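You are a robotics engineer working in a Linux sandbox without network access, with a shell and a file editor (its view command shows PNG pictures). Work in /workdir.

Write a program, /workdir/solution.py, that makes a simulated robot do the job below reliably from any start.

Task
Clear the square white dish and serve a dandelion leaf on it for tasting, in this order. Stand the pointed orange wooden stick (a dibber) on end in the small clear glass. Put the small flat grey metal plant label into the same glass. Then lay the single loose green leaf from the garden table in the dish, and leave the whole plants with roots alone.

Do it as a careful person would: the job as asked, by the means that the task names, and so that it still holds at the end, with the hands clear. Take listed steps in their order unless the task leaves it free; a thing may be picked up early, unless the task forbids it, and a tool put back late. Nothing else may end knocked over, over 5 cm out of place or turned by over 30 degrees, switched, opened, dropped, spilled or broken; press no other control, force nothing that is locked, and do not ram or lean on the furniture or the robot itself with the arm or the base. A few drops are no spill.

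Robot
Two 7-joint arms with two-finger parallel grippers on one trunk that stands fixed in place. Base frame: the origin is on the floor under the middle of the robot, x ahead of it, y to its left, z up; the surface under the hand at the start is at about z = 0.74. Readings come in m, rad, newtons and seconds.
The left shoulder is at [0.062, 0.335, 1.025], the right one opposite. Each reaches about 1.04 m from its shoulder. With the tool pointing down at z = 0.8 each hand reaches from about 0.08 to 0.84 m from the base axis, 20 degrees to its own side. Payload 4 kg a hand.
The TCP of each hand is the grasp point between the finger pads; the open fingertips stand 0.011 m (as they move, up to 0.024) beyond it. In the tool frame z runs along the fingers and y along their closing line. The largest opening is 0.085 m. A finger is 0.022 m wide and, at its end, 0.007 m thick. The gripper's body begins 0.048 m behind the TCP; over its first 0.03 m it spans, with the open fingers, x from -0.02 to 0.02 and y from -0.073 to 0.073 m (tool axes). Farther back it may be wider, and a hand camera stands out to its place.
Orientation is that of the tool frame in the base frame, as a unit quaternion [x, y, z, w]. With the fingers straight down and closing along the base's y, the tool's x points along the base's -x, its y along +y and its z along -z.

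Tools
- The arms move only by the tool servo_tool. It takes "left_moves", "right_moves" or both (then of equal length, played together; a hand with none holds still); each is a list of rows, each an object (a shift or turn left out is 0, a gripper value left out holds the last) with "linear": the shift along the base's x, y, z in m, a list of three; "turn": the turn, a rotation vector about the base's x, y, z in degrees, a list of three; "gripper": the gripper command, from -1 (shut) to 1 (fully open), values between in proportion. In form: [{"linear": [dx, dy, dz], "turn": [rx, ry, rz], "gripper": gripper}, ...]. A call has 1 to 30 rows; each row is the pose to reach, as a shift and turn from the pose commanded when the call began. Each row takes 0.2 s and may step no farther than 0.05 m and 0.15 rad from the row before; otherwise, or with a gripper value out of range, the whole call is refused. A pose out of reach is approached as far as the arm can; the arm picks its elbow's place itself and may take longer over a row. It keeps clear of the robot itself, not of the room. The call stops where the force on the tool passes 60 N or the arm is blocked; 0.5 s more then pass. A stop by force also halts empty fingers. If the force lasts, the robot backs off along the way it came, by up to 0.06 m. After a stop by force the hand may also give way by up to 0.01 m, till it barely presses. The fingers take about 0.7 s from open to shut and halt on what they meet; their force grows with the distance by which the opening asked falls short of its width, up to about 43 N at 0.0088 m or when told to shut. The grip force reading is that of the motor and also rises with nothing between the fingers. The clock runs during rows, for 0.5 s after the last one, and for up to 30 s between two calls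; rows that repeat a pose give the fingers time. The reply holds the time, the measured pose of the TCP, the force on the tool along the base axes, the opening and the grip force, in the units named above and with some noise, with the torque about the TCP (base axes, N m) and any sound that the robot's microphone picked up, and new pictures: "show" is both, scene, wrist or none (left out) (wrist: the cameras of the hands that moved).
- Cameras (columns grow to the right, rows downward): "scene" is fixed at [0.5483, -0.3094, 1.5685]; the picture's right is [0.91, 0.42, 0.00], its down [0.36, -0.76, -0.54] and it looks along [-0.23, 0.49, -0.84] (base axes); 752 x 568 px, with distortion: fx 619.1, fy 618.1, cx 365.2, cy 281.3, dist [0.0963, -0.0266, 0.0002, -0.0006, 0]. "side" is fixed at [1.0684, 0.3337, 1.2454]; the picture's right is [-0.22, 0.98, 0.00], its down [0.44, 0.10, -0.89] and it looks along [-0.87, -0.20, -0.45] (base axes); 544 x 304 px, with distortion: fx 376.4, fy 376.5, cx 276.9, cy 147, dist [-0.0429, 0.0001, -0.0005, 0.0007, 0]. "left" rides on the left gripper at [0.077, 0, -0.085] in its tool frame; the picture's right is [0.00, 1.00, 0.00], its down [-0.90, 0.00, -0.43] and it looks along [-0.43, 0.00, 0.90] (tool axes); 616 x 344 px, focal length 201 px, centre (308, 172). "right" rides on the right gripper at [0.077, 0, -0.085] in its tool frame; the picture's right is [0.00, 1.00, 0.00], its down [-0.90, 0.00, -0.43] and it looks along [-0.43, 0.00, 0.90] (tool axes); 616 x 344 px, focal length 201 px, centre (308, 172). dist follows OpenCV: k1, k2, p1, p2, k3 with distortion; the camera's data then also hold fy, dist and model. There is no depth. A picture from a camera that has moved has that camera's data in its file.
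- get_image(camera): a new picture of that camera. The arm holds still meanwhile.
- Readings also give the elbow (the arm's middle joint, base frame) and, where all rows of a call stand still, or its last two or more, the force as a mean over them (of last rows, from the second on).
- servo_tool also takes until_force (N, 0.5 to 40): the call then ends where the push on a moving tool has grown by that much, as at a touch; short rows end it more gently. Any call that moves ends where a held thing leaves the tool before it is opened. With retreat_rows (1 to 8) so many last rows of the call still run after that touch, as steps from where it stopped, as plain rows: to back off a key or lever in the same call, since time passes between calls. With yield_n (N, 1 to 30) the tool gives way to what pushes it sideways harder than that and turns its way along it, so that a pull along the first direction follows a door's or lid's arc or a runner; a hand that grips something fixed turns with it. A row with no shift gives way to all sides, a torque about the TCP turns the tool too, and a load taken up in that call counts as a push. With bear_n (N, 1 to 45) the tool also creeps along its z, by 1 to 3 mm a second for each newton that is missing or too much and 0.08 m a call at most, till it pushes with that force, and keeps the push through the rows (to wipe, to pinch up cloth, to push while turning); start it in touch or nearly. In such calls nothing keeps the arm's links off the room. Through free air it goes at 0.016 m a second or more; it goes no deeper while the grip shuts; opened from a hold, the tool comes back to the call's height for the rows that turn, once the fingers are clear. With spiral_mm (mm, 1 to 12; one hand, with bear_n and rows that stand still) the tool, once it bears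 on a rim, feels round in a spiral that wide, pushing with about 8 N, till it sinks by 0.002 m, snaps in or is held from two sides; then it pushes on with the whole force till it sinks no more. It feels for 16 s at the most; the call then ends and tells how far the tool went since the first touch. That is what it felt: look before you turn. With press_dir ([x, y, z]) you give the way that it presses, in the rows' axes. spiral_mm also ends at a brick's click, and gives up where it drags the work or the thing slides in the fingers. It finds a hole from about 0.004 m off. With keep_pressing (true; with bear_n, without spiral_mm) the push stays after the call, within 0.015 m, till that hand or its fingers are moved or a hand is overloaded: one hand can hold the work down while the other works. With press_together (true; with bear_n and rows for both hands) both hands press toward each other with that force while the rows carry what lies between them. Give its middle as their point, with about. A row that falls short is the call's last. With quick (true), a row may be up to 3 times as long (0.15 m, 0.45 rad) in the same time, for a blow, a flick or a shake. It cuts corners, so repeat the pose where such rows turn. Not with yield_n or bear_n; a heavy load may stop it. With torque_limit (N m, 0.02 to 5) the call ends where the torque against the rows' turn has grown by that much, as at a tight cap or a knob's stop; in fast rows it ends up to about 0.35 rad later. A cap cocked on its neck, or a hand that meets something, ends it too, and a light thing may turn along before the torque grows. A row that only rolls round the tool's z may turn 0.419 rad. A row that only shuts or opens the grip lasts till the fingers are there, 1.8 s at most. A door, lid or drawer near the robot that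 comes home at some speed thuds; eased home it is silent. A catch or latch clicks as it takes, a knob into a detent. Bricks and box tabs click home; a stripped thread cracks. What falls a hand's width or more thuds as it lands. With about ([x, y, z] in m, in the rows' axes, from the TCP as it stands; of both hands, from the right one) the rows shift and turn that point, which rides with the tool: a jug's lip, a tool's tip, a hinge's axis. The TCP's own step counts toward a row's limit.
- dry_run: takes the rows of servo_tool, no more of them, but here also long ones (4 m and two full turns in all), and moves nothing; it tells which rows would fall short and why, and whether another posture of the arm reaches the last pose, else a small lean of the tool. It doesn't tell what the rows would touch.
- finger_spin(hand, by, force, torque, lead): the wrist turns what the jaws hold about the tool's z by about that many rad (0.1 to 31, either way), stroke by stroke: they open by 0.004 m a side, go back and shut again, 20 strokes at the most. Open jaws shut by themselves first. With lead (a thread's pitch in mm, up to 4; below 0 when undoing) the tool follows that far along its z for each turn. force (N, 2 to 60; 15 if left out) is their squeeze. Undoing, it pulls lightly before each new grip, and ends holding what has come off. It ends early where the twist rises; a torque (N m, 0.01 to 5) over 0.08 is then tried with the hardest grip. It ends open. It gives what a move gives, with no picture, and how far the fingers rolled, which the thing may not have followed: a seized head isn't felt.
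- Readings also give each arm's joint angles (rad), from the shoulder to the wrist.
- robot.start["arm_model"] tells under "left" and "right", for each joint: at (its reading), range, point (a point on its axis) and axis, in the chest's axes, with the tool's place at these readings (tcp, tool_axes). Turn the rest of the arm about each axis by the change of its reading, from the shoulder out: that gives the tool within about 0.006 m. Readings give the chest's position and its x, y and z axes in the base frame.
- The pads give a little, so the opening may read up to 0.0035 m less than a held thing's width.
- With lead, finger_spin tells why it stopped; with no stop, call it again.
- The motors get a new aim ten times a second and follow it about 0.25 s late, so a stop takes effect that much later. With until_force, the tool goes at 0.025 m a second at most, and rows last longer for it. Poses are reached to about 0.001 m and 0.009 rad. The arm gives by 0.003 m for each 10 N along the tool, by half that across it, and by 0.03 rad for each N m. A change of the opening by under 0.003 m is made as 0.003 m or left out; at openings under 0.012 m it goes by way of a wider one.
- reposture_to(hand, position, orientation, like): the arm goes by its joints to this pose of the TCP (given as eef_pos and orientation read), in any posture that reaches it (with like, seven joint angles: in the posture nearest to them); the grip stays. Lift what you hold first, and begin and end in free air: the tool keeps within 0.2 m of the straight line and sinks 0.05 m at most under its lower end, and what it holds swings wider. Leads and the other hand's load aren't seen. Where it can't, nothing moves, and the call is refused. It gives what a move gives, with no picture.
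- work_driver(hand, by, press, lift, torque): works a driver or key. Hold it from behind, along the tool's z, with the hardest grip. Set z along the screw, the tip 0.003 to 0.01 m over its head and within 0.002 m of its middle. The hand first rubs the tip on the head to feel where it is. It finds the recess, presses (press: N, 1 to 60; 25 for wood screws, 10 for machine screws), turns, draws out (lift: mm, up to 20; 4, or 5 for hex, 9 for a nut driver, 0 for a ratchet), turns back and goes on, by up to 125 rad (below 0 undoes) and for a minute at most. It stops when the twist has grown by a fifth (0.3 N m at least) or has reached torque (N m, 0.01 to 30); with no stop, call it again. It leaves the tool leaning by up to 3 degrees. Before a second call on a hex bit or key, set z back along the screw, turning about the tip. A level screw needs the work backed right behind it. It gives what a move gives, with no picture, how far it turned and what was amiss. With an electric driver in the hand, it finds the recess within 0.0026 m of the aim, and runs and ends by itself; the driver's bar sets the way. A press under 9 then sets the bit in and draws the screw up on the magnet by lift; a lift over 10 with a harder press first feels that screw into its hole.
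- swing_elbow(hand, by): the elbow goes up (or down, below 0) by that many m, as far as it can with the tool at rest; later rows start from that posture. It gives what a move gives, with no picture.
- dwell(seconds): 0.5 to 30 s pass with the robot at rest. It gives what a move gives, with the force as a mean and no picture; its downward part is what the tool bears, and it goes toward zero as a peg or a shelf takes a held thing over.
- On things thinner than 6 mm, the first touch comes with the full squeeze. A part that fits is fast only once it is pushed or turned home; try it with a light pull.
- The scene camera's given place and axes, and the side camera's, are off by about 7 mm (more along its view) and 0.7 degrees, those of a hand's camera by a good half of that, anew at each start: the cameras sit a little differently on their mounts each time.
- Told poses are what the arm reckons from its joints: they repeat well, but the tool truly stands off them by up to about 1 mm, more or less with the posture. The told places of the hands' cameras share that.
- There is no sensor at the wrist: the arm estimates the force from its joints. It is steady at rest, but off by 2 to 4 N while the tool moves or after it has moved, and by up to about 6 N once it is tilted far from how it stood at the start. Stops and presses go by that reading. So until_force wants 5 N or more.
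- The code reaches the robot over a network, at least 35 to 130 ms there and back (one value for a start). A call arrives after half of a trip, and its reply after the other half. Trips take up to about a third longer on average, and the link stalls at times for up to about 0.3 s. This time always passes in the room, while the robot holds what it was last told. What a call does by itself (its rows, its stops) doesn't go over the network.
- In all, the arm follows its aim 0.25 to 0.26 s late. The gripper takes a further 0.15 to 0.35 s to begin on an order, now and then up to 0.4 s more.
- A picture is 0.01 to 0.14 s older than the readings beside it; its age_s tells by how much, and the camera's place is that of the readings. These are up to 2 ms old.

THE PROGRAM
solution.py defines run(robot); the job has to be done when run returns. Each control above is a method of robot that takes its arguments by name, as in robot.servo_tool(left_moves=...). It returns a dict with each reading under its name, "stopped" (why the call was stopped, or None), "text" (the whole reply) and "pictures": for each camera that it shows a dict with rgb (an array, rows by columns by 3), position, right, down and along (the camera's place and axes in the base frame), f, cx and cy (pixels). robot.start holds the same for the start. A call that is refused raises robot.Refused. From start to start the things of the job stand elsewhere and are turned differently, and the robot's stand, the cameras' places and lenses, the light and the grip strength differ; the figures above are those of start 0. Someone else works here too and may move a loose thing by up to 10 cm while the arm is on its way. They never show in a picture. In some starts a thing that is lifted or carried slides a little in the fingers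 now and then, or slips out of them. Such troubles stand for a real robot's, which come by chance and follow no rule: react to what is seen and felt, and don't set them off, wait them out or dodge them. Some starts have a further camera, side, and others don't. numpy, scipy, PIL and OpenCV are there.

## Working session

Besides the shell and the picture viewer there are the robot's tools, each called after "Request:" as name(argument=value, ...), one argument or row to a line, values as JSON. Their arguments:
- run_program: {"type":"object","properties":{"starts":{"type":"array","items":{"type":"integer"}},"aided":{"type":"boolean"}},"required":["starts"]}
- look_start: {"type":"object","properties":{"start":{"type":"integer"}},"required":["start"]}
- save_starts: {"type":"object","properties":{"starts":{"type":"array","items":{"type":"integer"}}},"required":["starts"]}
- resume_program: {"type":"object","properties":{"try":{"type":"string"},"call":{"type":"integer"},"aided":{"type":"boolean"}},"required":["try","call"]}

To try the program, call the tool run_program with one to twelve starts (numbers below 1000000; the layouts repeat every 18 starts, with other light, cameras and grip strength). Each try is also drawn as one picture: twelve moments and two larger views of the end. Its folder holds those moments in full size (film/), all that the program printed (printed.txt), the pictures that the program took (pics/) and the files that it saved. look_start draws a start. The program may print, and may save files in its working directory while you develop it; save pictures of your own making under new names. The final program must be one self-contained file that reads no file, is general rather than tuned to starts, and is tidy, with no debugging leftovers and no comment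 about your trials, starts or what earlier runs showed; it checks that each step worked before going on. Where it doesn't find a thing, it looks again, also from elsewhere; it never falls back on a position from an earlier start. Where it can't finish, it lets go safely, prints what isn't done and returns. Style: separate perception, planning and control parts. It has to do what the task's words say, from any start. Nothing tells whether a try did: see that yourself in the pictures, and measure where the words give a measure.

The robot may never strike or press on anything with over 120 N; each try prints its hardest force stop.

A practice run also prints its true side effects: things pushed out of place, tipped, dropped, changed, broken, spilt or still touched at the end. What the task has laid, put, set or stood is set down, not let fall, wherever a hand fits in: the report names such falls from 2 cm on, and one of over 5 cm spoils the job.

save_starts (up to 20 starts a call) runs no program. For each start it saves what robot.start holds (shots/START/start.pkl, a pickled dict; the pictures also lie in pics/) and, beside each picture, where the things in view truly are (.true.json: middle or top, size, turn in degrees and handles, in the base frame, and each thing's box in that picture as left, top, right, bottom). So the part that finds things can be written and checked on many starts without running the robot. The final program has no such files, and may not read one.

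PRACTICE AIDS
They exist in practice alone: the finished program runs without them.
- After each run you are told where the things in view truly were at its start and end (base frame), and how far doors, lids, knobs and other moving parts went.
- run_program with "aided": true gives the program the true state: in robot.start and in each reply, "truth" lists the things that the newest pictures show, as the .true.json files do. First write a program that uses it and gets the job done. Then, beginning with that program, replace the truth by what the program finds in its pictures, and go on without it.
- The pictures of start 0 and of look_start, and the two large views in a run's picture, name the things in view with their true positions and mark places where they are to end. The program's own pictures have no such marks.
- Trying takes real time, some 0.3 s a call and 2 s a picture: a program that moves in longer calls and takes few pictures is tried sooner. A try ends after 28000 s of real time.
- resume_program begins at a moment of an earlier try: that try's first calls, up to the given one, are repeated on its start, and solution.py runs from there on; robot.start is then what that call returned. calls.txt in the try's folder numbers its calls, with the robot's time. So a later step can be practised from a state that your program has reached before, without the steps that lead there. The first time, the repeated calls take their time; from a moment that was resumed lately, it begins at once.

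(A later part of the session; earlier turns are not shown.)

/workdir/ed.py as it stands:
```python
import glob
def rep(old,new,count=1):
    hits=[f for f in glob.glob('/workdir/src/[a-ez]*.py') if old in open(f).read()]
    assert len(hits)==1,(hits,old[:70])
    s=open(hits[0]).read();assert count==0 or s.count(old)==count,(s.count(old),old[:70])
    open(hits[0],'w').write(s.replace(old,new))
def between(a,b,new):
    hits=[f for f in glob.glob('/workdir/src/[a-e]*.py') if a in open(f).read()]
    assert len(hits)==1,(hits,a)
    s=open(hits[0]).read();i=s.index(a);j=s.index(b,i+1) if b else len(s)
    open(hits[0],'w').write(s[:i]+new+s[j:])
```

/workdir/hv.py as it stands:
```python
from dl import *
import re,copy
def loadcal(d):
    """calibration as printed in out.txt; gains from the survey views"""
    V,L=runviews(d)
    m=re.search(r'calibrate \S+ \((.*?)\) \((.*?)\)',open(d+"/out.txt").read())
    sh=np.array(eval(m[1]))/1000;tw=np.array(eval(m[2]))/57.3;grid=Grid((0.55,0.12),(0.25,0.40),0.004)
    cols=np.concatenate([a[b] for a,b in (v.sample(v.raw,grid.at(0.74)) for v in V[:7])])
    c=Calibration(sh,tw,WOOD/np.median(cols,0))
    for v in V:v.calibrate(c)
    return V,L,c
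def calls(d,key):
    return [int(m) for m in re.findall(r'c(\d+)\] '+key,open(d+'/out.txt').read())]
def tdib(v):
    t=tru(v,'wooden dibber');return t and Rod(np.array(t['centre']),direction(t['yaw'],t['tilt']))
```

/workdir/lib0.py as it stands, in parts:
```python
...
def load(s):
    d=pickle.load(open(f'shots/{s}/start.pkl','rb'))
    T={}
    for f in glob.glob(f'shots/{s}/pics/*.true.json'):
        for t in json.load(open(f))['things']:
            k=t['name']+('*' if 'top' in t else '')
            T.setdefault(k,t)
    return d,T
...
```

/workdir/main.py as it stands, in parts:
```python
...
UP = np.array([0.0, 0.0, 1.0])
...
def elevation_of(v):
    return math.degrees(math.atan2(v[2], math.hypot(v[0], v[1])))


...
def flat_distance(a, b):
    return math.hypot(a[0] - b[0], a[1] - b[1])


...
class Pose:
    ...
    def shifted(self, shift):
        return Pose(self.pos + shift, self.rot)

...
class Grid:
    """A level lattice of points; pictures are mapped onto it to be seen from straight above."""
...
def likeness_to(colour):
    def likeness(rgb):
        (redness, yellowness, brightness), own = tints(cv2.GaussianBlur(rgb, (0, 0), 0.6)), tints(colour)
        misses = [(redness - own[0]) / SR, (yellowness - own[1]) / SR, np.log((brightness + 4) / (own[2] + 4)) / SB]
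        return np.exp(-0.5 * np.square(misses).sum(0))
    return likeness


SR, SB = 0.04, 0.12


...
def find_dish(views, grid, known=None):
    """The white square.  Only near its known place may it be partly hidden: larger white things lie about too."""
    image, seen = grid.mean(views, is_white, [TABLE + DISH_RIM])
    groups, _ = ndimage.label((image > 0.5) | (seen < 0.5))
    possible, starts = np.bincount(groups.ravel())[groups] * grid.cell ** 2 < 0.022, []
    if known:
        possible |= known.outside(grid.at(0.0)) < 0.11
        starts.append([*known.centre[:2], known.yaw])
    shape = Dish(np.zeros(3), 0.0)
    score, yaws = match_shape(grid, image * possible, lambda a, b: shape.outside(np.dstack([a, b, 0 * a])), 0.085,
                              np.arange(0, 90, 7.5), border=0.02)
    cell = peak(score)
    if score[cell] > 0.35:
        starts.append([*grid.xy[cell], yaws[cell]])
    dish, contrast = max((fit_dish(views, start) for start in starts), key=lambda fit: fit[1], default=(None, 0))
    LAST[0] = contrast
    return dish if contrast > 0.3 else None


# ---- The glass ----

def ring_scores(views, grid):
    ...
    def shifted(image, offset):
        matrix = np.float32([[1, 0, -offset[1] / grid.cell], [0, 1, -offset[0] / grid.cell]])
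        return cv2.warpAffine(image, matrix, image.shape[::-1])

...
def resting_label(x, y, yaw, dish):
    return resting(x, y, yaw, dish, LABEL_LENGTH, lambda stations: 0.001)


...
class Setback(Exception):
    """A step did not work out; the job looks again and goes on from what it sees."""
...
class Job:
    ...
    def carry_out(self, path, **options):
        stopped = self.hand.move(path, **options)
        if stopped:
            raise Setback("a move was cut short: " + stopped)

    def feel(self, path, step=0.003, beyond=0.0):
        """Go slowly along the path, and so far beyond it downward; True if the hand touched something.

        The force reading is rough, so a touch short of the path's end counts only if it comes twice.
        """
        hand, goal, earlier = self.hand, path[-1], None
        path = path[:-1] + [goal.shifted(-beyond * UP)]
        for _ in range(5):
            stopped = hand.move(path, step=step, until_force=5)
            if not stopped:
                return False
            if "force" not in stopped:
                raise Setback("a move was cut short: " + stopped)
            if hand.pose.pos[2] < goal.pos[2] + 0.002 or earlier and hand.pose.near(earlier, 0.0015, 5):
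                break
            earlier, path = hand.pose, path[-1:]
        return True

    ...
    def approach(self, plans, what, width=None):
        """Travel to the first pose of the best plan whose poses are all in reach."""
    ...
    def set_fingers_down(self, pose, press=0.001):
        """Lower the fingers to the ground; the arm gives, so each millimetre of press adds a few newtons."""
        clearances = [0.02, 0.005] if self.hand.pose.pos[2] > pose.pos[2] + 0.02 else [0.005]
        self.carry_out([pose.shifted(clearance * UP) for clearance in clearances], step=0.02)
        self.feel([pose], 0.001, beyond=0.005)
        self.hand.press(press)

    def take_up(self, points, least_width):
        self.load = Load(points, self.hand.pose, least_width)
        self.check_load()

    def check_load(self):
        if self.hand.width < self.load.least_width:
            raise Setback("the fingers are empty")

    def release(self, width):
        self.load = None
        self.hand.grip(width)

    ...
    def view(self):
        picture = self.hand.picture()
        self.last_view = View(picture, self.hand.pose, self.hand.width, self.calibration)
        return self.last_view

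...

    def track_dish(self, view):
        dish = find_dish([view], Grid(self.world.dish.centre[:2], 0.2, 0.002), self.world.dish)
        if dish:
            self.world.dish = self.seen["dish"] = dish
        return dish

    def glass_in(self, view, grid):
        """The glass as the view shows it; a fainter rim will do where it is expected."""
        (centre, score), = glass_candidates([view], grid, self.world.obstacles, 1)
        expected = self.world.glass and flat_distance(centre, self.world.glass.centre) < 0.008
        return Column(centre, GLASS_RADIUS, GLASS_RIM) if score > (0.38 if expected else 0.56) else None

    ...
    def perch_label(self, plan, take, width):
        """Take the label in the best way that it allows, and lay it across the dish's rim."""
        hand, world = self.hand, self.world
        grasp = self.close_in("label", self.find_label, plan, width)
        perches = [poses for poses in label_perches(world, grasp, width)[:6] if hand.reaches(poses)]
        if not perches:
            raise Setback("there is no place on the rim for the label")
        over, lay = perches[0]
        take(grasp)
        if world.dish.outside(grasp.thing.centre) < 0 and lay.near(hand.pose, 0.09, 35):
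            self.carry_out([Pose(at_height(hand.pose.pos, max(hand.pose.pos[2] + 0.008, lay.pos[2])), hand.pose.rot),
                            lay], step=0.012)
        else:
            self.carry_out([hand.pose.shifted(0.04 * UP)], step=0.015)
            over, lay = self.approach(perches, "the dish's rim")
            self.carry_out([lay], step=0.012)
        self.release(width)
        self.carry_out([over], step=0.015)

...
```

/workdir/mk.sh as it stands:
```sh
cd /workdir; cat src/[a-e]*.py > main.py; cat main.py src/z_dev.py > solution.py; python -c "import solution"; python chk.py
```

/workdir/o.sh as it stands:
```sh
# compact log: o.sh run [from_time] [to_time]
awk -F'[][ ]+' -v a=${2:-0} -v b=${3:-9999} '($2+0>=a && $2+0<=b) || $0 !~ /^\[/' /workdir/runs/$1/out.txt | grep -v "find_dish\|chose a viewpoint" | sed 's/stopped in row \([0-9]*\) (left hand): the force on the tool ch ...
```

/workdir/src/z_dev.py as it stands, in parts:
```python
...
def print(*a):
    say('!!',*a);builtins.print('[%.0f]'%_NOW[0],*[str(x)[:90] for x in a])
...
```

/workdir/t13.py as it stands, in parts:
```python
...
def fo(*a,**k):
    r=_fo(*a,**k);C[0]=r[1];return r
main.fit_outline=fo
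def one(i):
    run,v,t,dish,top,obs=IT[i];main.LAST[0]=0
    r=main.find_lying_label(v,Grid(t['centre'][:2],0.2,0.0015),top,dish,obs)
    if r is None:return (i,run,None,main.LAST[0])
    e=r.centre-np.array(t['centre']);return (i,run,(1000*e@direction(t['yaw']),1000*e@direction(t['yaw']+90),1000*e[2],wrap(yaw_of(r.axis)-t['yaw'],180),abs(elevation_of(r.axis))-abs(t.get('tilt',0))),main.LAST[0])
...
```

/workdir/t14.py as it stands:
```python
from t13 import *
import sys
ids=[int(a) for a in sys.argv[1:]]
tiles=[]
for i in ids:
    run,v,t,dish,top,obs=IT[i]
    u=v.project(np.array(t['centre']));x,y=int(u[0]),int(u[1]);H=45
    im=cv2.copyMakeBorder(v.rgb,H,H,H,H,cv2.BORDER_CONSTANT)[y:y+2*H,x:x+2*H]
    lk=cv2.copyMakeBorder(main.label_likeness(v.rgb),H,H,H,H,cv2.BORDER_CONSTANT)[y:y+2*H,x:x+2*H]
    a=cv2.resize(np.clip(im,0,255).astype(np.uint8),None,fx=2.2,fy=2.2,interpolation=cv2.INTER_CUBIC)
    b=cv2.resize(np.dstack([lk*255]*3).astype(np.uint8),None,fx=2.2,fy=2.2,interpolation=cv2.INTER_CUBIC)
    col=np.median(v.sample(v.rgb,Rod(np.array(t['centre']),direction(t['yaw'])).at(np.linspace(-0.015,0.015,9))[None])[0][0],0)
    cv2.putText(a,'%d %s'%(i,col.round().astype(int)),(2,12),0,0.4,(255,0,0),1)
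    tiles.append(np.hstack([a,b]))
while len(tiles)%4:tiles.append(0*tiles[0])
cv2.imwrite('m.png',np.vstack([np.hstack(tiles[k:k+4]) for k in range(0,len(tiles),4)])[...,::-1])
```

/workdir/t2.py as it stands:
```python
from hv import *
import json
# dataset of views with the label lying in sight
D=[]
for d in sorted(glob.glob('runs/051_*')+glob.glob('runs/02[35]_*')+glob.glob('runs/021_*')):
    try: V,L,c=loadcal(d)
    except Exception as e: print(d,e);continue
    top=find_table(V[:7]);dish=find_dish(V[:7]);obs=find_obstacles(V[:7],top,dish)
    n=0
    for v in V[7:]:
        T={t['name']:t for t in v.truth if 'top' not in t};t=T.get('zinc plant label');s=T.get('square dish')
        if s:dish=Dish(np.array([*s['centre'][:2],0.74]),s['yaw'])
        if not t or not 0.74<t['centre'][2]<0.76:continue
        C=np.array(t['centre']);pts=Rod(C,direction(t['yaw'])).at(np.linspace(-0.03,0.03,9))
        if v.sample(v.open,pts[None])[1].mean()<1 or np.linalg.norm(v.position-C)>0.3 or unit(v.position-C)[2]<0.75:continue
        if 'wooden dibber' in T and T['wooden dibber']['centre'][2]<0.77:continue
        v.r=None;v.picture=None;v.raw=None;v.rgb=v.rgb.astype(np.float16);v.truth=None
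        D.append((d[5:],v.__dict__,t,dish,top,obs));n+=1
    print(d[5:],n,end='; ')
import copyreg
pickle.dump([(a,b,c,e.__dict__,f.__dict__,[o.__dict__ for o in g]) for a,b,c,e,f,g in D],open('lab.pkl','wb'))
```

View /workdir/m.png

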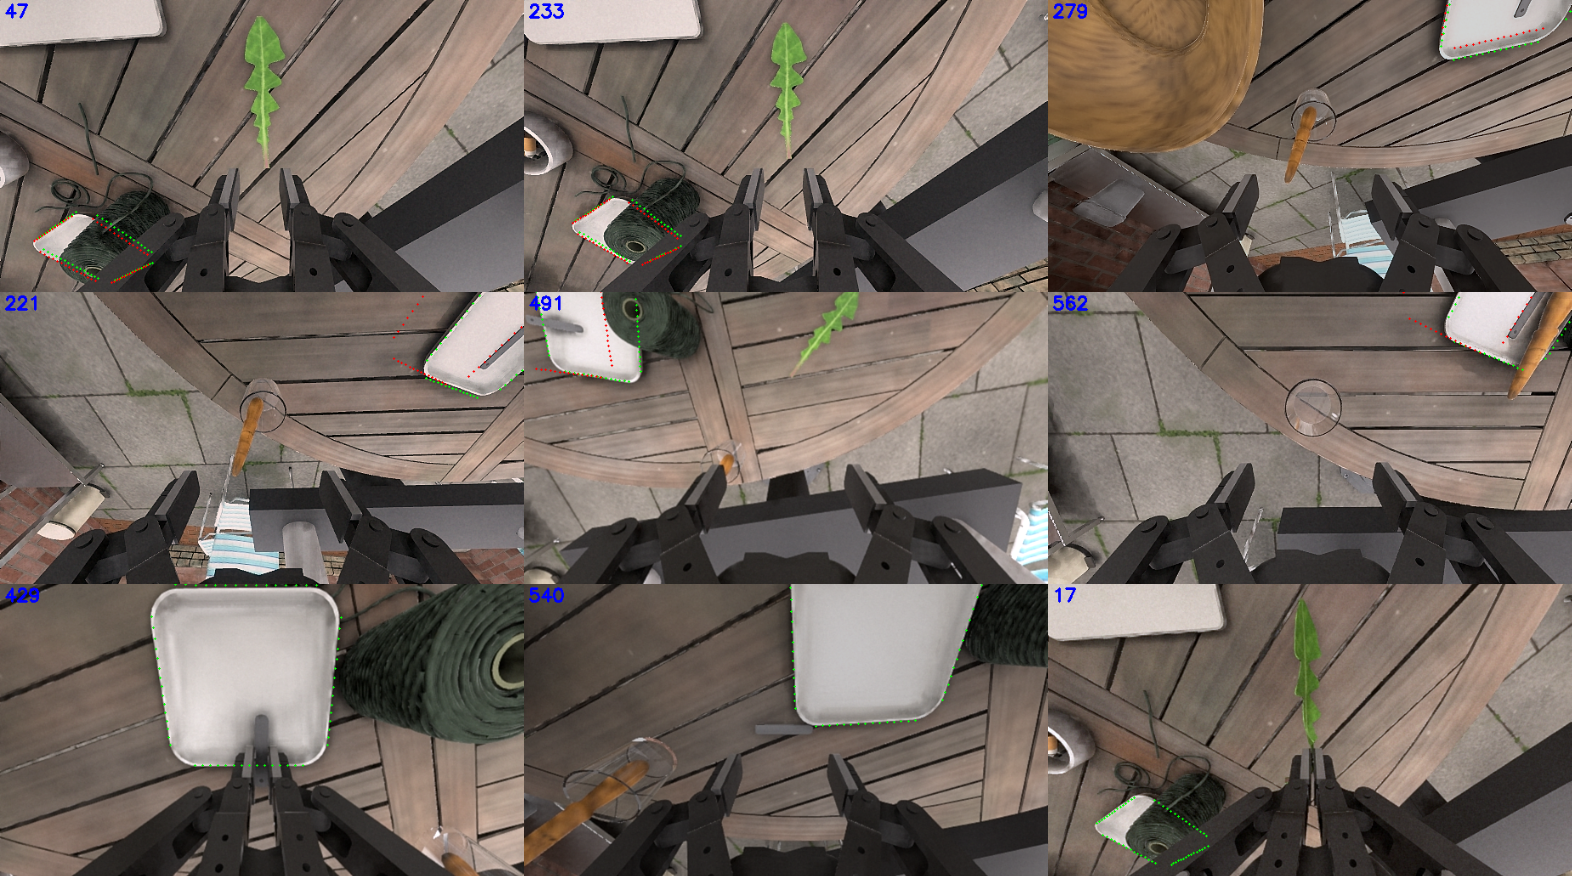

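```bash
cd /workdir; cat > e1.py <<'EOF'
from ed import *
rep('''    LAST[0] = contrast
    return dish if''','''    return dish if''')
rep('''    LAST[0] = contrast
    return resting_label(*best, dish) if contrast > 0.42 and flat_distance(best, rough.centre) < 0.02 else None


LAST = [0]
''','''    return resting_label(*best, dish) if contrast > 0.5 and flat_distance(best, rough.centre) < 0.02 else None
''')
rep('''        misses = [(redness - own[0]) / SR, (yellowness - own[1]) / SR, np.log((brightness + 4) / (own[2] + 4)) / SB]
        return np.exp(-0.5 * np.square(misses).sum(0))
    return likeness


SR, SB = 0.04, 0.12
''','''        misses = [redness - own[0], yellowness - own[1], np.log((brightness + 4) / (own[2] + 4)) / 3]
        return np.exp(-0.5 * np.square(misses).sum(0) / 0.04 ** 2)
    return likeness
''')
between('    def track_dish(','    def glass_in(','''    def track_dish(self, view):
        """Note where the dish is, if the view shows it from well above."""
        dish = find_dish([view], Grid(self.world.dish.centre[:2], 0.2, 0.002), self.world.dish)
        if not dish or elevation_of(view.position - dish.centre) < 52:
            return None
        self.world.dish = self.seen["dish"] = dish
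        return dish

''')
rep('''        clearances = [0.02, 0.005] if self.hand.pose.pos[2] > pose.pos[2] + 0.02 else [0.005]
        self.carry_out([pose.shifted(clearance * UP) for clearance in clearances], step=0.02)
''','''        self.carry_out([pose.shifted(0.02 * UP)], step=0.02)
        self.feel([pose.shifted(0.005 * UP)])
        if self.hand.pose.pos[2] > pose.pos[2] + 0.007:
            raise Setback("the fingers meet something above the ground")
''')
rep('''            over, lay = self.approach(perches, "the dish's rim")
            self.carry_out([lay], step=0.012)
        self.release(width)''','''            self.check_load()
            over, lay = self.approach(perches, "the dish's rim")
            self.carry_out([lay], step=0.012)
        self.release(width)''')
rep('''        for _ in range(5):
            self.label_gone = self.label_lifted''','''        for _ in range(7):
            self.label_gone = self.label_lifted''')
EOF
python e1.py; sh mk.sh; cat main.py xq9.py src/z_dev.py > solution.py; python -c "import solution"
```

```text
unused: [] []
long: []
```

Request:
run_program(
  starts=[113,206],
  aided=true,
)

```text
start 113: the program ran to its end; ended at 376 s after 285 calls; force stops 0; side effects: none; picture: runs/052_start113/film.png
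truly, at the start (base frame, m): wooden dibber middle [0.48, 0.163, 0.76], turned 161.0 degrees; small glass top [0.514, 0.43, 0.749], turned 143.0 degrees; zinc plant label middle [0.514, 0.171, 0.747], turned -22.0 degrees; dandelion leaf middle [0.47, -0.121, 0.741], its own corners [[0.418, -0.068, 0.741], [0.481, -0.165, 0.743], [0.514, -0.154, 0.743], [0.423, -0.064, 0.741]], 100% lying open; dish top [0.527, 0.191, 0.746], turned 71.0 degrees; small glass middle [0.514, 0.43, 0.769], turned 143.0 degrees; twine spool middle [0.506, 0.086, 0.778], turned 90.0 degrees; wooden salad bowl middle [0.715, 0.51, 0.795], turned 90.0 degrees; twine end middle [0.552, 0.082, 0.752]; short twine middle [0.591, 0.027, 0.741]; square dish middle [0.527, 0.191, 0.749], turned 71.0 degrees; twine coil middle [0.592, 0.114, 0.742]; cigarette stub middle [0.661, 0.096, 0.76], turned 98.0 degrees; cigarette stub middle [0.668, 0.086, 0.753], turned 170.0 degrees; cigarette stub middle [0.675, 0.098, 0.76], turned 78.0 degrees; cigarette stub middle [0.667, 0.108, 0.753], turned 174.0 degrees
truly, at the end (base frame, m): wooden dibber middle [0.516, 0.449, 0.812], turned 90.0 degrees; small glass top [0.514, 0.43, 0.749], turned 143.0 degrees; zinc plant label middle [0.469, 0.157, 0.754], turned 83.0 degrees; dandelion leaf middle [0.47, -0.121, 0.741], its own corners [[0.418, -0.068, 0.741], [0.481, -0.165, 0.743], [0.514, -0.154, 0.743], [0.423, -0.064, 0.741]], 100% lying open; dish top [0.528, 0.191, 0.746], turned 71.0 degrees; twine spool middle [0.506, 0.086, 0.778], turned 90.0 degrees; square dish middle [0.528, 0.191, 0.749], turned 71.0 degrees; twine end middle [0.552, 0.083, 0.752]; twine coil middle [0.592, 0.114, 0.742]; short twine middle [0.591, 0.027, 0.741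]; cigarette stub middle [0.661, 0.096, 0.76], turned 98.0 degrees; cigarette stub middle [0.667, 0.108, 0.753], turned 174.0 degrees; cigarette stub middle [0.672, 0.119, 0.753], turned -178.0 degrees; cigarette stub middle [0.675, 0.098, 0.76], turned 78.0 degrees; cigarette stub middle [0.668, 0.086, 0.753], turned 170.0 degrees; ashtray middle [0.67, 0.102, 0.753], turned 90.0 degrees

start 206: the program ran to its end; ended at 1178 s after 1487 calls; force stops 0; side effects: none; picture: runs/052_start206/film.png
truly, at the start (base frame, m): wooden dibber middle [0.43, 0.162, 0.76], turned 161.0 degrees; small glass top [0.363, 0.408, 0.749], turned -8.0 degrees; zinc plant label middle [0.465, 0.171, 0.747], turned -22.0 degrees; dandelion leaf middle [0.42, -0.121, 0.741], its own corners [[0.368, -0.068, 0.741], [0.431, -0.165, 0.743], [0.464, -0.154, 0.743], [0.373, -0.064, 0.741]], 100% lying open; dish top [0.478, 0.191, 0.746], turned 71.0 degrees; small glass middle [0.363, 0.408, 0.769], turned -8.0 degrees; twine spool middle [0.456, 0.086, 0.778], turned 90.0 degrees; wooden salad bowl middle [0.665, 0.51, 0.795], turned 90.0 degrees; twine end middle [0.502, 0.082, 0.752]; short twine middle [0.541, 0.027, 0.741]; twine coil middle [0.542, 0.114, 0.742]; square dish middle [0.477, 0.191, 0.749], turned 71.0 degrees; cigarette stub middle [0.611, 0.096, 0.76], turned 98.0 degrees; cigarette stub middle [0.618, 0.086, 0.753], turned 170.0 degrees; cigarette stub middle [0.625, 0.098, 0.76], turned 78.0 degrees; cigarette stub middle [0.617, 0.108, 0.753], turned 174.0 degrees
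truly, at the end (base frame, m): wooden dibber middle [0.347, 0.418, 0.812], turned 152.0 degrees; small glass top [0.363, 0.408, 0.749], turned -8.0 degrees; zinc plant label middle [0.471, 0.245, 0.753], turned -111.0 degrees; dandelion leaf middle [0.42, -0.121, 0.741], its own corners [[0.368, -0.068, 0.741], [0.431, -0.165, 0.743], [0.464, -0.154, 0.743], [0.373, -0.064, 0.741]], 100% lying open; dish top [0.478, 0.192, 0.746], turned 70.0 degrees; square dish middle [0.478, 0.192, 0.749], turned 70.0 degrees; twine spool middle [0.456, 0.086, 0.778], turned 90.0 degrees; twine coil middle [0.541, 0.117, 0.742]; twine end middle [0.503, 0.082, 0.752]; small glass middle [0.363, 0.408, 0.769], turned -8.0 degrees; cigarette stub middle [0.622, 0.119, 0.753], turned -178.0 degrees; cigarette stub middle [0.617, 0.108, 0.753], turned 174.0 degrees; cigarette stub middle [0.611, 0.096, 0.76], turned 98.0 degrees; ashtray middle [0.62, 0.102, 0.753], turned 90.0 degrees; cigarette stub middle [0.625, 0.098, 0.76], turned 78.0 degrees; cigarette stub middle [0.624, 0.097, 0.753], turned -174.0 degrees
```

```bash
cd /workdir; cat runs/052_start113/trials.txt | cut -c1-400; echo; cat runs/052_start206/trials.txt | cut -c1-300; sh o.sh 052_start113 200 | head -90
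```

```text
99 start ok P
149 any(14,-26,6) ok D P
220 table(44,-114,23) ok P
279 any(22,-5,-62) ok P slip
335 any(45,52,-72) FAILED D <there is no clear way to the label> D <there is no clear way to the label> D <there is no clear way to the label> D <there is no clear way to the label> D <there is no clear way to the label> D <there is no clear way to the label>

98 start ok P slip D P
198 table(4,-187,47) FAILED D D P slip H H H H H H H <the label does not come to lie where it can be taken> H H H H H H H <the label does not come to lie where it can be taken> H H H H H H H <the label does not come to lie where it can be taken> H H H H H H H <the label does not come to lie where it
[203.4 c138] chose the label (469.4,236.9,779.4) h162 z(0.36,-0.12,-0.93) room 76.6
[204.1 c139] find_lying_label (490.2,230.2,754.1) yaw 162.6 el 14.6 c0.79 | T (490,231,753) -18.0 13 
[204.1 c139] label_grasps 29
[208.8 c142]    servo (468.3,236.2,780.2) w 0.02 gf 0.1 F [0.0, -0.7, 1.6] 
[210.8 c143]    servo (468.3,236.5,780.2) w 0.0099 gf 19.3 F [0.1, -0.6, 1.5] 
[212.3 c145] === put table(44,-114,23)
[214.6 c147] chose put (493.8,311.2,768.9) h184 z(0.59,0.05,-0.80) room 49.5
[216.8 c149] inhand rel label true end (0.7,-0.8,-0.2) mid (0.2,0.0,0.5) ang 2
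[218.5 c150]    servo (493.9,310.7,768.8) w 0.016 gf 0.0 F [0.5, 0.4, 2.7] 
[223.3 c154] find_lying_label (522.5,312.5,741.0) yaw 6.2 el 0.0 c0.67 | T (523,313,741) 6.0 0 
[223.3 c154] label_pinches 6
[223.3 c155] label_pinches 6
[228.4 c157] chose the label (522.5,312.5,758.7) h96 z(-0.00,0.00,-1.00) room 51.7
[229.2 c158] find_lying_label (522.0,312.5,741.0) yaw 6.2 el 0.0 c0.7 | T (523,313,741) 6.0 0 
[229.2 c158] label_pinches 6
[229.2 c159] label_perches 24
[233.9 c167]    servo (522.2,313.1,763.5) w 0.0652 gf 0.0 F [-1.8, 0.4, 1.0] 
[236.6 c168]    servo (522.5,312.6,757.9) w 0.0652 gf 0.3 F [-1.9, 0.3, 1.5] TOUCH
[239.4 c170]    servo (524.3,312.2,759.7) w 0.0575 gf 19.2 F [-1.9, -0.1, 14.2] 
[245.0 c174] chose the dish's rim (518.7,243.2,777.7) h161 z(-0.00,0.00,-1.00) room 55.0
[247.1 c176] inhand rel label true end (-0.6,0.7,0.1) mid (-0.6,0.7,0.0) ang 0
[248.7 c177]    servo (518.3,242.6,778.0) w 0.0652 gf 0.1 F [-0.7, 0.6, 0.1] 
[252.7 c181] find_lying_label (516.9,242.3,753.6) yaw 69.8 el 13.8 c0.56 | T (517,243,753) 70.0 13 
[256.0 c184] find_lying_label (516.8,242.7,753.7) yaw 69.7 el 14.0 c0.47 | T (517,243,753) 70.0 13 
[256.0 c184] label_grasps 22
[256.0 c185] label_grasps 22
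[262.4 c187] chose the label (525.4,265.9,778.5) h70 z(-0.17,-0.47,-0.87) room 53.9
[263.1 c188] find_lying_label (517.1,242.8,753.7) yaw 70.4 el 14.0 c0.54 | T (517,243,753) 70.0 13 
[263.1 c188] label_grasps 22
[267.5 c191]    servo (525.5,266.8,778.4) w 0.0196 gf 0.1 F [1.3, -0.1, 1.8] 
[269.5 c192]    servo (525.5,266.8,778.6) w 0.0099 gf 20.0 F [1.4, -0.7, 2.0] 
[271.1 c194]    dry left hand would fall short: row 3 (row 3: joint 4 at its end (1 is at the shoulder); short by 0.013 
[271.1 c195]    dry left hand would fall short: row 3 (row 3: joint 4 at its end (1 is at the shoulder); short by 0.005 
[271.1 c196]    dry left hand would fall short: row 3 (row 3: joint 4 at its end (1 is at the shoulder); short by 0.024 
[271.1 c197]    dry left hand would fall short: row 3, 4 (row 3: joint 4 at its end (1 is at the shoulder); short by 0.0
[271.1 c198]    dry left hand would fall short: row 3, 4 (row 3: joint 4 at its end (1 is at the shoulder); short by 0.0
[271.1 c199] === put any(22,-5,-62)
[273.9 c201] chose put (503.0,233.3,773.6) h99 z(0.11,-0.69,-0.71) room 47.9
[276.0 c203] inhand rel label true end (-1.7,0.6,1.2) mid (-1.0,0.6,0.5) ang 2
[277.8 c204]    servo (502.9,233.0,773.2) w 0.016 gf 0.0 F [-1.0, -0.4, 4.0] 
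[284.4 c208] find_lying_label (507.6,202.6,746.7) yaw 99.1 el 0.0 c0.66 | T (507,203,747) 99.0 1 
[284.4 c208] label_pinches 4
[284.4 c209] label_pinches 4
[288.1 c211] chose the label (507.6,202.6,764.4) h189 z(-0.00,-0.00,-1.00) room 12.1
[288.9 c212] find_lying_label (507.8,202.3,746.7) yaw 98.2 el 0.0 c0.66 | T (507,203,747) 99.0 1 
[288.9 c212] label_pinches 4
[288.9 c213] label_perches 24
[293.3 c221]    servo (507.7,202.2,770.1) w 0.0652 gf 0.1 F [-0.4, 0.2, 2.8] 
[296.2 c222]    servo (508.7,202.5,763.3) w 0.0652 gf 0.0 F [-2.4, 0.3, 3.7] TOUCH
[298.9 c224]    servo (510.8,201.4,765.2) w 0.0573 gf 19.2 F [-1.8, -1.4, 15.2] 
[301.9 c226]    servo (518.1,242.6,777.6) w 0.0508 gf 0.1 F [-0.8, -0.4, 0.9] stopped in row 7 (left hand): the held thing left the tool; the comman
[301.9 c226] !! a move was cut short: stopped in row 7 (left hand): the held thing left the tool; the commanded pose is now the measured one
[302.6 c227] inhand rel label true end (0.6,3.3,12.6) mid (0.2,3.9,7.0) ang 11 SLID
[304.4 c228]    servo (518.2,242.6,777.6) w 0.0596 gf 0.1 F [-1.0, -0.2, 0.9] 
[308.6 c232] find_lying_label None c0.4 | T (516,240,752) 72.0 12 
[312.0 c235] find_lying_label (516.0,238.7,753.1) yaw 71.9 el 12.7 c0.47 | T (516,240,752) 72.0 12 
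[312.0 c235] label_grasps 6
[312.0 c236] label_grasps 6
[318.8 c238] chose the label (525.5,267.7,777.3) h72 z(-0.19,-0.59,-0.79) room 37.0
[319.6 c239] find_lying_label (516.0,238.8,753.0) yaw 71.8 el 12.7 c0.52 | T (516,240,752) 72.0 12 
[319.6 c239] label_grasps 3
[324.1 c242]    servo (526.1,269.6,778.0) w 0.0196 gf 0.0 F [-1.4, -0.7, 1.5] 
[325.9 c243]    servo (526.2,269.5,778.2) w 0.0099 gf 18.3 F [-1.6, -1.4, 1.6] 
[327.5 c245]    dry left hand would fall short: row 3 (row 3: joint 4 at its end (1 is at the shoulder); short by 0.023 
[327.5 c246]    dry left hand would fall short: row 3, 4 (row 3: joint 4 at its end (1 is at the shoulder); short by 0.0
[327.5 c247]    dry left hand would fall short: row 3 (row 3: joint 4 at its end (1 is at the shoulder); short by 0.013 
[327.5 c248]    dry left hand would fall short: row 3 (row 3: joint 4 at its end (1 is at the shoulder); short by 0.017 
[327.5 c249] === put any(45,52,-72)
[329.9 c251] chose put (469.5,193.6,779.4) h89 z(-0.01,-0.77,-0.64) room 48.6
[331.8 c253] inhand rel label true end (0.1,0.9,0.1) mid (-0.2,0.7,0.3) ang 1
[333.6 c254]    servo (469.2,194.3,779.8) w 0.016 gf 0.0 F [-0.2, 0.3, 2.5] 
[340.8 c258] find_lying_label (469.7,155.8,754.9) yaw 83.4 el -16.4 c0.6 | T (469,157,754) 83.0 16 
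[340.8 c258] label_grasps 0
[340.8 c258] label_holds 0
[340.8 c258] label_drags 0
[340.8 c258] !! there is no clear way to the label
[343.3 c259]    servo (428.1,163.8,861.7) w 0.0848 gf 0.0 F [-0.2, -0.5, 0.8] 
[346.8 c263] find_lying_label (469.7,156.2,754.8) yaw 83.2 el -15.9 c0.58 | T (469,157,754) 83.0 16 
[346.8 c263] label_grasps 0
[346.8 c263] label_holds 0
[346.8 c263] label_drags 0
[346.8 c263] !! there is no clear way to the label
[349.1 c264]    servo (428.3,162.9,862.2) w 0.0848 gf 0.1 F [-0.5, 0.1, 1.2] 
[352.9 c268] find_lying_label (469.7,155.8,754.8) yaw 83.7 el -15.9 c0.61 | T (469,157,754) 83.0 16 
[352.9 c268] label_grasps 0
[352.9 c268] label_holds 0
[352.9 c268] label_drags 0
[352.9 c268] !! there is no clear way to the label
[355.6 c269]    servo (428.6,163.7,861.8) w 0.0848 gf 0.0 F [-1.1, -2.0, 0.8] 
[359.2 c273] find_lying_label (469.6,156.2,754.8) yaw 83.3 el -16.2 c0.58 | T (469,157,754) 83.0 16 
```

```bash
cd /workdir; sh o.sh 052_start206 200 400 | grep -v "servo" | head -70
```

```text
[202.2 c141] find_lying_label (537.7,373.0,741.0) yaw 28.5 el 0.0 c0.59 | T (537,372,741) 28.0 0 
[202.2 c141] label_pinches 0
[202.2 c141] label_drags 113
[207.7 c143] chose the label (539.0,377.3,767.0) h254 z(0.07,0.25,-0.97) room 7.2
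[222.7 c152] find_lying_label (513.0,373.3,741.0) yaw 29.0 el 0.0 c0.64 | T (512,372,741) 29.0 0 
[222.7 c152] label_pinches 0
[222.7 c152] label_drags 440
[232.0 c155] chose the label (514.7,370.4,767.2) h299 z(-0.26,0.46,-0.85) room 10.1
[248.5 c165] find_lying_label (500.2,373.8,741.0) yaw 29.2 el 0.0 c0.62 | T (500,373,741) 29.0 0 
[248.5 c165] label_pinches 6
[248.5 c166]    dry left hand would fall short: row 2, 3 (row 2: joint 7 at its end (1 is at the shoulder); short by 0.0
[248.5 c167] label_pinches 6
[248.5 c168]    dry left hand would fall short: row 3, 4, 5 (row 3: joint 6, 7 at its end (1 is at the shoulder); short 
[248.5 c169]    dry left hand would fall short: row 3, 4, 5 (row 3: joint 6, 7 at its end (1 is at the shoulder); short 
[256.0 c172] chose the label (500.2,373.8,758.7) h299 z(0.00,-0.00,-1.00) room 5.8
[256.7 c173] find_lying_label (501.0,373.9,741.0) yaw 29.6 el 0.0 c0.63 | T (500,373,741) 29.0 0 
[256.7 c173] label_pinches 6
[256.7 c174] label_perches 22
[274.0 c189] !! a move was cut short: stopped in row 22 (left hand): the held thing left the tool; the commanded pose is now the measured one
[274.8 c190] inhand rel label true end (-10.2,-30.7,25.5) mid (-8.0,-32.2,34.5) ang 19 SLID
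[280.7 c195] find_lying_label (476.5,280.6,750.3) yaw 74.8 el -18.5 c0.9 | T (476,279,750) -106.0 162 
[284.3 c198] find_lying_label (476.7,280.7,750.3) yaw 74.5 el -18.5 c0.67 | T (476,279,750) -106.0 162 
[284.3 c198] label_grasps 0
[284.3 c198] label_holds 52
[284.3 c199]    dry left hand would fall short: row 3, 4 (row 3: joint 6, 7 at its end (1 is at the shoulder); short by 
[284.3 c200]    dry left hand would fall short: row 3, 4 (row 3: joint 6, 7 at its end (1 is at the shoulder); short by 
[284.3 c201]    dry left hand would fall short: row 3, 4 (row 3: joint 6, 7 at its end (1 is at the shoulder); short by 
[284.3 c202]    dry left hand would fall short: row 3, 4 (row 3: joint 6, 7 at its end (1 is at the shoulder); short by 
[284.3 c203]    dry left hand would fall short: row 3, 4 (row 3: joint 6, 7 at its end (1 is at the shoulder); short by 
[284.3 c204] label_holds 52
[284.3 c205]    dry left hand would fall short: row 4, 5, 6 (row 4: joint 6, 7 at its end (1 is at the shoulder); short 
[284.3 c206]    dry left hand would fall short: row 4, 5, 6 (row 4: joint 6, 7 at its end (1 is at the shoulder); short 
[284.3 c207]    dry left hand would fall short: row 4, 5, 6 (row 4: joint 6, 7 at its end (1 is at the shoulder); short 
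[284.3 c208]    dry left hand would fall short: row 4, 5, 6 (row 4: joint 6, 7 at its end (1 is at the shoulder); short 
[284.3 c209]    dry left hand would fall short: row 4, 5, 6 (row 4: joint 6, 7 at its end (1 is at the shoulder); short 
[284.3 c210]    dry left hand would fall short: row 4, 5, 6 (row 4: joint 6, 7 at its end (1 is at the shoulder); short 
[284.3 c211]    dry left hand would fall short: row 4, 5, 6 (row 4: joint 6, 7 at its end (1 is at the shoulder); short 
[284.3 c212]    dry left hand would fall short: row 4, 5, 6 (row 4: joint 6, 7 at its end (1 is at the shoulder); short 
[284.3 c213]    dry left hand would fall short: row 4, 5, 6 (row 4: joint 6, 7 at its end (1 is at the shoulder); short 
[284.3 c214]    dry left hand would fall short: row 4, 5, 6 (row 4: joint 6, 7 at its end (1 is at the shoulder); short 
[291.4 c216] chose the label (475.4,276.1,769.9) h254 z(-0.00,-0.00,-1.00) room 63.2
[292.1 c217] find_lying_label (476.8,280.6,750.3) yaw 74.1 el -18.5 c0.9 | T (476,279,750) -106.0 162 
[292.1 c217] label_holds 52
[292.1 c218] label_perches 21
[292.1 c224]    dry left hand would fall short: row 4 (row 4: joint 7 at its end (1 is at the shoulder); short by 0.0 m 
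[303.1 c230] chose the dish's rim (467.5,235.5,777.1) h250 z(0.11,0.30,-0.95) room 35.4
[305.3 c232] inhand rel label true end (-1.5,-0.1,2.0) mid (-1.3,-0.2,1.6) ang 1
[312.9 c237] find_lying_label (472.4,246.4,754.1) yaw 69.9 el 14.6 c0.77 | T (472,246,754) -110.0 166 
[312.9 c237] label_grasps 28
[312.9 c238]    dry left hand would fall short: row 2, 3, 4 (row 2: joint 7 at its end (1 is at the shoulder); short by 
[312.9 c239]    dry left hand would fall short: row 2, 3, 4 (row 2: joint 6, 7 at its end (1 is at the shoulder); short 
[312.9 c240]    dry left hand would fall short: row 2, 3, 4 (row 2: joint 6, 7 at its end (1 is at the shoulder); short 
[312.9 c241]    dry left hand would fall short: row 2, 3, 4 (row 2: joint 7 at its end (1 is at the shoulder); short by 
[312.9 c242]    dry left hand would fall short: row 2, 3, 4 (row 2: joint 6, 7 at its end (1 is at the shoulder); short 
[312.9 c243]    dry left hand would fall short: row 2, 3, 4 (row 2: joint 6, 7 at its end (1 is at the shoulder); short 
[312.9 c244]    dry left hand would fall short: row 2, 3, 4 (row 2: joint 6, 7 at its end (1 is at the shoulder); short 
[312.9 c245]    dry left hand would fall short: row 2, 3, 4 (row 2: joint 6, 7 at its end (1 is at the shoulder); short 
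[312.9 c246]    dry left hand would fall short: row 2, 3, 4 (row 2: joint 6, 7 at its end (1 is at the shoulder); short 
[312.9 c247]    dry left hand would fall short: row 2, 3, 4 (row 2: joint 7 at its end (1 is at the shoulder); short by 
[312.9 c248]    dry left hand would fall short: row 2, 3, 4 (row 2: joint 6, 7 at its end (1 is at the shoulder); short 
[312.9 c249]    dry left hand would fall short: row 2, 3, 4 (row 2: joint 7 at its end (1 is at the shoulder); short by 
[312.9 c249] label_holds 45
[312.9 c250]    dry left hand would fall short: row 3, 4 (row 3: joint 6, 7 at its end (1 is at the shoulder); short by 
[312.9 c251] label_holds 45
[312.9 c252]    dry left hand would fall short: row 4, 5, 6 (row 4: joint 6, 7 at its end (1 is at the shoulder); short 
[312.9 c253]    dry left hand would fall short: row 4, 5, 6 (row 4: joint 6, 7 at its end (1 is at the shoulder); short 
[320.5 c255] chose the label (469.1,237.3,770.0) h250 z(-0.00,-0.00,-1.00) room 63.3
[321.3 c256] find_lying_label (472.6,246.7,754.1) yaw 70.3 el 14.6 c0.83 | T (472,246,754) -110.0 166 
[321.3 c256] label_holds 44
[321.3 c257] label_perches 22
```

```bash
cd /workdir; sed -i "s/glob.glob('runs\/051_\*')/glob.glob('runs\/05[12]_*')/; s/        if not t or not 0.74/        if n>45 or not t or v.width<0.018 or not 0.74/" t2.py; python t2.py; sed -i 's/main.LAST\[0\]=0/C[0]=0/; s/main.LAST\[0\])/C[0])/; s/C\[0\]=r\[1\]/C[0]=max(C[0],r[1])/' t13.py; echo "    print([(i,round(float(c),2)) for i,_,e,c in R if c<0.62])" >> t13.py; python t13.py
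```

```text
missed [(14, '023_start43', np.float32(0.0))]
218 median [-0.51  0.26  0.   -0.11 -0.97] rms [1.02 0.9  0.89 0.51 2.35] p95 [1.81 1.61 1.22 0.87 2.11]
180 051_start113 [  2.3  -1.7 -10.   -2.6 -22. ] 0.89 22
contrast pct [0.   0.64 0.67 0.69 0.73 0.79]
[(2, 0.6), (14, 0.0), (33, 0.59)]Traceback (most recent call last):
  File "/workdir/t2.py", line 8, in <module>
    top=find_table(V[:7]);dish=find_dish(V[:7]);obs=find_obstacles(V[:7],top,dish)
                               ~~~~~~~~~^^^^^^^
TypeError: find_dish() missing 1 required positional argument: 'grid'
```

```bash
cd /workdir; python - <<'EOF'
import pickle,numpy as np
from scipy.spatial.transform import Rotation
L=pickle.load(open('runs/052_start206/log.pkl','rb'))
for i,(n,k,r) in enumerate(L[:260]):
    if n!='dry_run' and (r.get('pictures') or n=='reposture_to'): print(i,n,round(r['time']),np.round(r['left_eef_pos'],2),r['left_joint angles'])
print(L[238][2]['text'])
print([ (j['range']) for j in L[0][2]['arm_model']['left']['joints']] if 'joints' in L[0][2]['arm_model']['left'] else L[0][2]['arm_model']['left'])
EOF
```

```text
0 start 0 [0.46 0.47 1.07] [0.271, 0.321, 0.845, 1.491, -0.239, 1.438, -2.56]
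2 servo_tool 6 [0.46 0.47 1.07] [0.271, 0.321, 0.845, 1.491, -0.239, 1.438, -2.56]
5 servo_tool 10 [0.54 0.22 0.93] [0.585, 0.607, 0.45, 1.45, -0.101, 1.213, -1.988]
8 servo_tool 14 [0.5  0.39 0.96] [0.346, 0.279, 0.358, 1.895, 0.246, 0.775, -1.045]
11 servo_tool 18 [0.37 0.25 0.96] [0.382, 0.04, 0.094, 2.152, 0.047, 0.815, -0.319]
14 servo_tool 21 [0.45 0.12 1.03] [0.438, 0.522, 0.038, 1.251, -0.119, 1.607, -0.389]
17 servo_tool 26 [0.39 0.04 0.92] [0.545, 0.307, -0.178, 1.995, 0.014, 0.592, 0.157]
20 servo_tool 30 [ 0.47 -0.11  0.96] [0.571, 0.723, -0.368, 1.134, 0.106, 1.222, 0.958]
23 servo_tool 47 [0.32 0.41 0.86] [-0.192, 0.157, 0.209, 2.47, -0.293, 0.372, 0.668]
26 servo_tool 51 [0.39 0.18 0.86] [0.543, 0.314, 0.117, 2.22, -0.042, 0.433, -0.073]
30 servo_tool 57 [0.39 0.18 0.83] [0.55, 0.38, 0.108, 2.374, -0.023, 0.112, -0.106]
38 servo_tool 72 [0.37 0.41 0.92] [0.272, 0.857, 0.297, 1.515, 0.255, 1.71, 0.468]
42 servo_tool 82 [0.36 0.41 0.85] [0.269, 0.979, 0.288, 1.557, 0.227, 1.555, 0.428]
47 servo_tool 90 [0.33 0.43 0.91] [-0.281, 0.094, 0.258, 2.29, -0.281, 0.7, 1.274]
50 servo_tool 94 [0.36 0.41 0.91] [-0.075, 0.229, 0.016, 2.121, 0.223, 0.836, 1.246]
53 servo_tool 98 [0.37 0.41 0.91] [-0.03, 0.333, 0.288, 1.972, -0.089, 1.031, 0.106]
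56 servo_tool 103 [0.44 0.2  0.86] [0.407, 0.374, 0.068, 2.115, 0.01, 0.478, -0.176]
60 servo_tool 109 [0.47 0.17 0.81] [0.651, 0.628, 0.414, 1.88, -0.374, 0.709, -1.204]
77 servo_tool 125 [0.49 0.22 0.8 ] [0.284, 0.637, 0.059, 1.857, -0.059, 0.649, -0.171]
82 servo_tool 131 [0.42 0.18 0.86] [0.471, 0.368, 0.061, 2.124, 0.044, 0.483, -0.283]
93 servo_tool 147 [0.44 0.22 0.86] [0.318, 0.37, 0.045, 2.121, 0.005, 0.475, -0.113]
97 servo_tool 152 [0.47 0.2  0.81] [0.374, 0.602, 0.117, 1.88, -0.108, 0.672, -0.384]
112 servo_tool 165 [0.49 0.24 0.78] [0.182, 0.688, -0.042, 1.878, 0.054, 0.578, 0.066]
117 servo_tool 171 [0.44 0.21 0.86] [0.325, 0.367, 0.005, 2.129, 0.047, 0.471, -0.188]
121 servo_tool 178 [0.51 0.28 0.81] [-0.688, 1.007, -0.88, 1.614, 0.269, 0.976, 1.751]
136 servo_tool 195 [0.51 0.36 0.77] [-0.257, 1.063, -0.749, 2.419, -0.911, -1.367, 0.356]
141 servo_tool 202 [0.49 0.38 0.86] [-0.913, 0.84, -1.246, 1.96, -2.094, -0.941, 2.501]
152 servo_tool 223 [0.5  0.38 0.86] [-0.915, 0.824, -1.227, 1.958, -2.11, -0.915, 2.52]
165 servo_tool 248 [0.47 0.38 0.86] [-0.956, 0.777, -1.227, 2.033, -2.135, -0.864, 2.522]
173 servo_tool 257 [0.5  0.37 0.81] [-0.483, 0.717, -0.585, 1.831, -2.583, -0.759, 0.656]
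190 servo_tool 275 [0.47 0.25 0.8 ] [-0.476, 0.969, -1.14, 1.902, -2.082, -1.035, 2.347]
195 servo_tool 281 [0.46 0.38 0.86] [-0.99, 0.808, -1.293, 2.063, -2.084, -0.911, 2.468]
198 servo_tool 284 [0.44 0.29 0.86] [-0.744, 0.719, -1.262, 2.155, -2.079, -0.845, 2.157]
217 servo_tool 292 [0.48 0.28 0.81] [-0.405, 0.763, -0.813, 1.908, -2.379, -0.81, 1.018]
232 servo_tool 305 [0.47 0.24 0.78] [0.066, 0.794, -0.588, 1.944, -2.105, -0.883, 0.564]
237 servo_tool 313 [0.44 0.29 0.86] [-0.717, 0.667, -1.19, 2.154, -2.135, -0.784, 2.22]
256 servo_tool 321 [0.47 0.24 0.81] [-0.269, 0.735, -0.738, 1.906, -2.445, -0.778, 1.061]
left hand would fall short: row 2, 3, 4 (row 2: joint 7 at its end (1 is at the shoulder); short by 0.007 m and 0.175 rad; another posture of the arm reaches the last pose)
{'at': [0.27053, 0.32097, 0.84526, 1.49121, -0.23981, 1.43745, -2.5611], 'range': [[-3.05433, 3.05433], [-2.19911, 2.19911], [-3.05433, 3.05433], [0.03491, 2.53073], [-3.05433, 3.05433], [-2.04204, 2.04204], [-3.05433, 3.05433]], 'point': [[0.06, 0.33, -0.1284], [0.0614, 0.3352, 0.0], [0.1271, 0.3236, 0.1996], [0.1943, 0.3006, 0.3978], [0.3702, 0.4087, 0.3685], [0.458, 0.4662, 0.3543], [0.458, 0.4662, 0.1869]], 'axis': [[0.0, 0.0, -1.0], [0.2672, 0.9637, 0.0], [0.304, -0.0843, 0.9489], [-0.5068, 0.8291, 0.236], [0.8282, 0.5443, -0.1333], [-0.5491, 0.8358, 0.0006], [-0.0006, 0.0004, -1.0]], 'slides': [False, False, False, False, False, False, False], 'tcp': [0.4579, 0.4662, 0.0448], 'tool_axes': [[-1.0, -0.0007, 0.0006], [-0.0007, 1.0, 0.0004], [-0.0006, 0.0004, -1.0]]}
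```

```bash
cd /workdir; python - <<'EOF'
import pickle,numpy as np,glob
for d in sorted(glob.glob('runs/036_*')+glob.glob('runs/028_*')+glob.glob('runs/051_*')):
    L=pickle.load(open(d+'/log.pkl','rb'))
    J=np.array([r['left_joint angles'] for n,k,r in L[3:] if n!='dry_run'])
    print(d[5:],'j1 %.1f %.1f j3 %.1f %.1f j5 %.1f %.1f j6 %.1f %.1f'%tuple(np.c_[J.min(0),J.max(0)][[0,2,4,5]].ravel()),sum(n=='reposture_to' for n,_,_ in L))
EOF
sed -i 's/find_dish(V\[:7\])/find_dish(V[1:8],WORK_AREA)/' t2.py; python t2.py;  python t13.py
```

```text
028_start108 j1 -0.6 0.7 j3 -0.8 0.5 j5 -0.2 0.4 j6 -0.5 1.7 0
028_start110 j1 -0.4 1.0 j3 -0.4 0.6 j5 -0.3 0.2 j6 -0.4 1.6 0
028_start112 j1 -0.4 1.2 j3 -0.5 0.5 j5 -0.3 0.2 j6 -0.5 1.8 0
028_start115 j1 -0.9 1.0 j3 -1.8 0.5 j5 -0.1 1.9 j6 0.5 1.6 1
028_start117 j1 0.0 3.1 j3 -0.4 2.2 j5 -0.6 1.1 j6 -0.3 1.7 1
028_start118 j1 -0.2 1.0 j3 -0.4 0.6 j5 -0.2 0.3 j6 -0.4 1.9 0
028_start119 j1 -0.2 1.4 j3 -0.4 0.6 j5 -0.7 0.3 j6 -0.4 1.6 0
028_start120 j1 -0.5 1.0 j3 -0.9 0.6 j5 0.1 1.0 j6 -0.5 2.0 0
028_start121 j1 -0.4 0.8 j3 -0.6 0.5 j5 -0.2 0.2 j6 -0.4 1.9 1
028_start124 j1 -0.1 1.1 j3 -0.5 0.6 j5 -0.2 0.4 j6 -0.3 1.8 0
036_start200 j1 -0.7 1.1 j3 -0.5 0.5 j5 -0.4 0.4 j6 -0.3 1.7 0
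036_start201 j1 -0.6 0.8 j3 -0.6 0.7 j5 -0.3 0.6 j6 -0.3 1.6 0
036_start202 j1 -0.0 1.7 j3 -0.3 0.9 j5 -1.0 0.1 j6 -0.5 1.9 0
036_start203 j1 -0.5 0.9 j3 -0.4 0.7 j5 -0.4 0.5 j6 -0.5 1.6 0
036_start204 j1 -0.9 0.7 j3 -0.8 0.3 j5 -0.2 0.5 j6 -0.5 1.6 0
036_start205 j1 -0.9 1.3 j3 -1.8 0.8 j5 -0.3 2.0 j6 0.4 1.6 0
036_start206 j1 -1.6 0.8 j3 -2.1 0.6 j5 -0.3 2.2 j6 -0.4 2.0 0
036_start207 j1 -0.1 1.2 j3 -0.3 0.6 j5 -0.6 0.2 j6 -0.4 1.8 0
036_start208 j1 -0.4 0.9 j3 -0.6 0.5 j5 -0.1 0.4 j6 -0.4 1.9 1
036_start209 j1 -0.1 1.5 j3 -0.3 0.8 j5 -0.7 0.1 j6 -0.4 1.6 0
036_start210 j1 -0.3 0.9 j3 -0.6 0.7 j5 -0.6 0.3 j6 -0.4 2.0 0
036_start211 j1 -0.5 0.6 j3 -0.7 0.3 j5 -0.1 0.6 j6 -0.4 1.9 0
051_start112 j1 -1.0 1.1 j3 -2.0 1.3 j5 -1.0 2.4 j6 -0.9 1.8 0
051_start113 j1 -0.7 1.3 j3 -1.1 1.0 j5 -3.1 0.8 j6 -1.3 1.6 0
051_start206 j1 -1.4 1.1 j3 -1.7 0.6 j5 -2.7 0.5 j6 -1.6 1.7 0
021_start36 0; 021_start39 0; 021_start41 0; 021_start47 0; 023_start37 6; 023_start38 3; 023_start40 0; 023_start41 7; 023_start43 2; 023_start45 3; 023_start47 3; 023_start50 4; 025_start37 8; 025_start38 3; 025_start40 3; 025_start41 3; 025_start43 15; 025_start50 5; 051_start112 46; 051_start113 42; 051_start206 46; 052_start113 25; 052_start206 46; missed [(14, '023_start43', np.float32(0.0)), (180, '052_start113', np.float32(0.4))]
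199 median [-0.02  0.26 -0.26 -0.08 -0.97] rms [1.02 0.9  0.87 0.51 2.33] p95 [1.81 1.62 1.06 0.83 1.57]
127 051_start113 [  2.3  -1.7 -10.   -2.6 -22. ] 0.89 22
contrast pct [0.   0.64 0.67 0.69 0.73 0.8 ]
[(2, 0.6), (14, 0.0), (33, 0.59), (180, 0.4)]
```

```bash
cd /workdir; python t14.py 180 2 33 181
```

```text
(no output)
```

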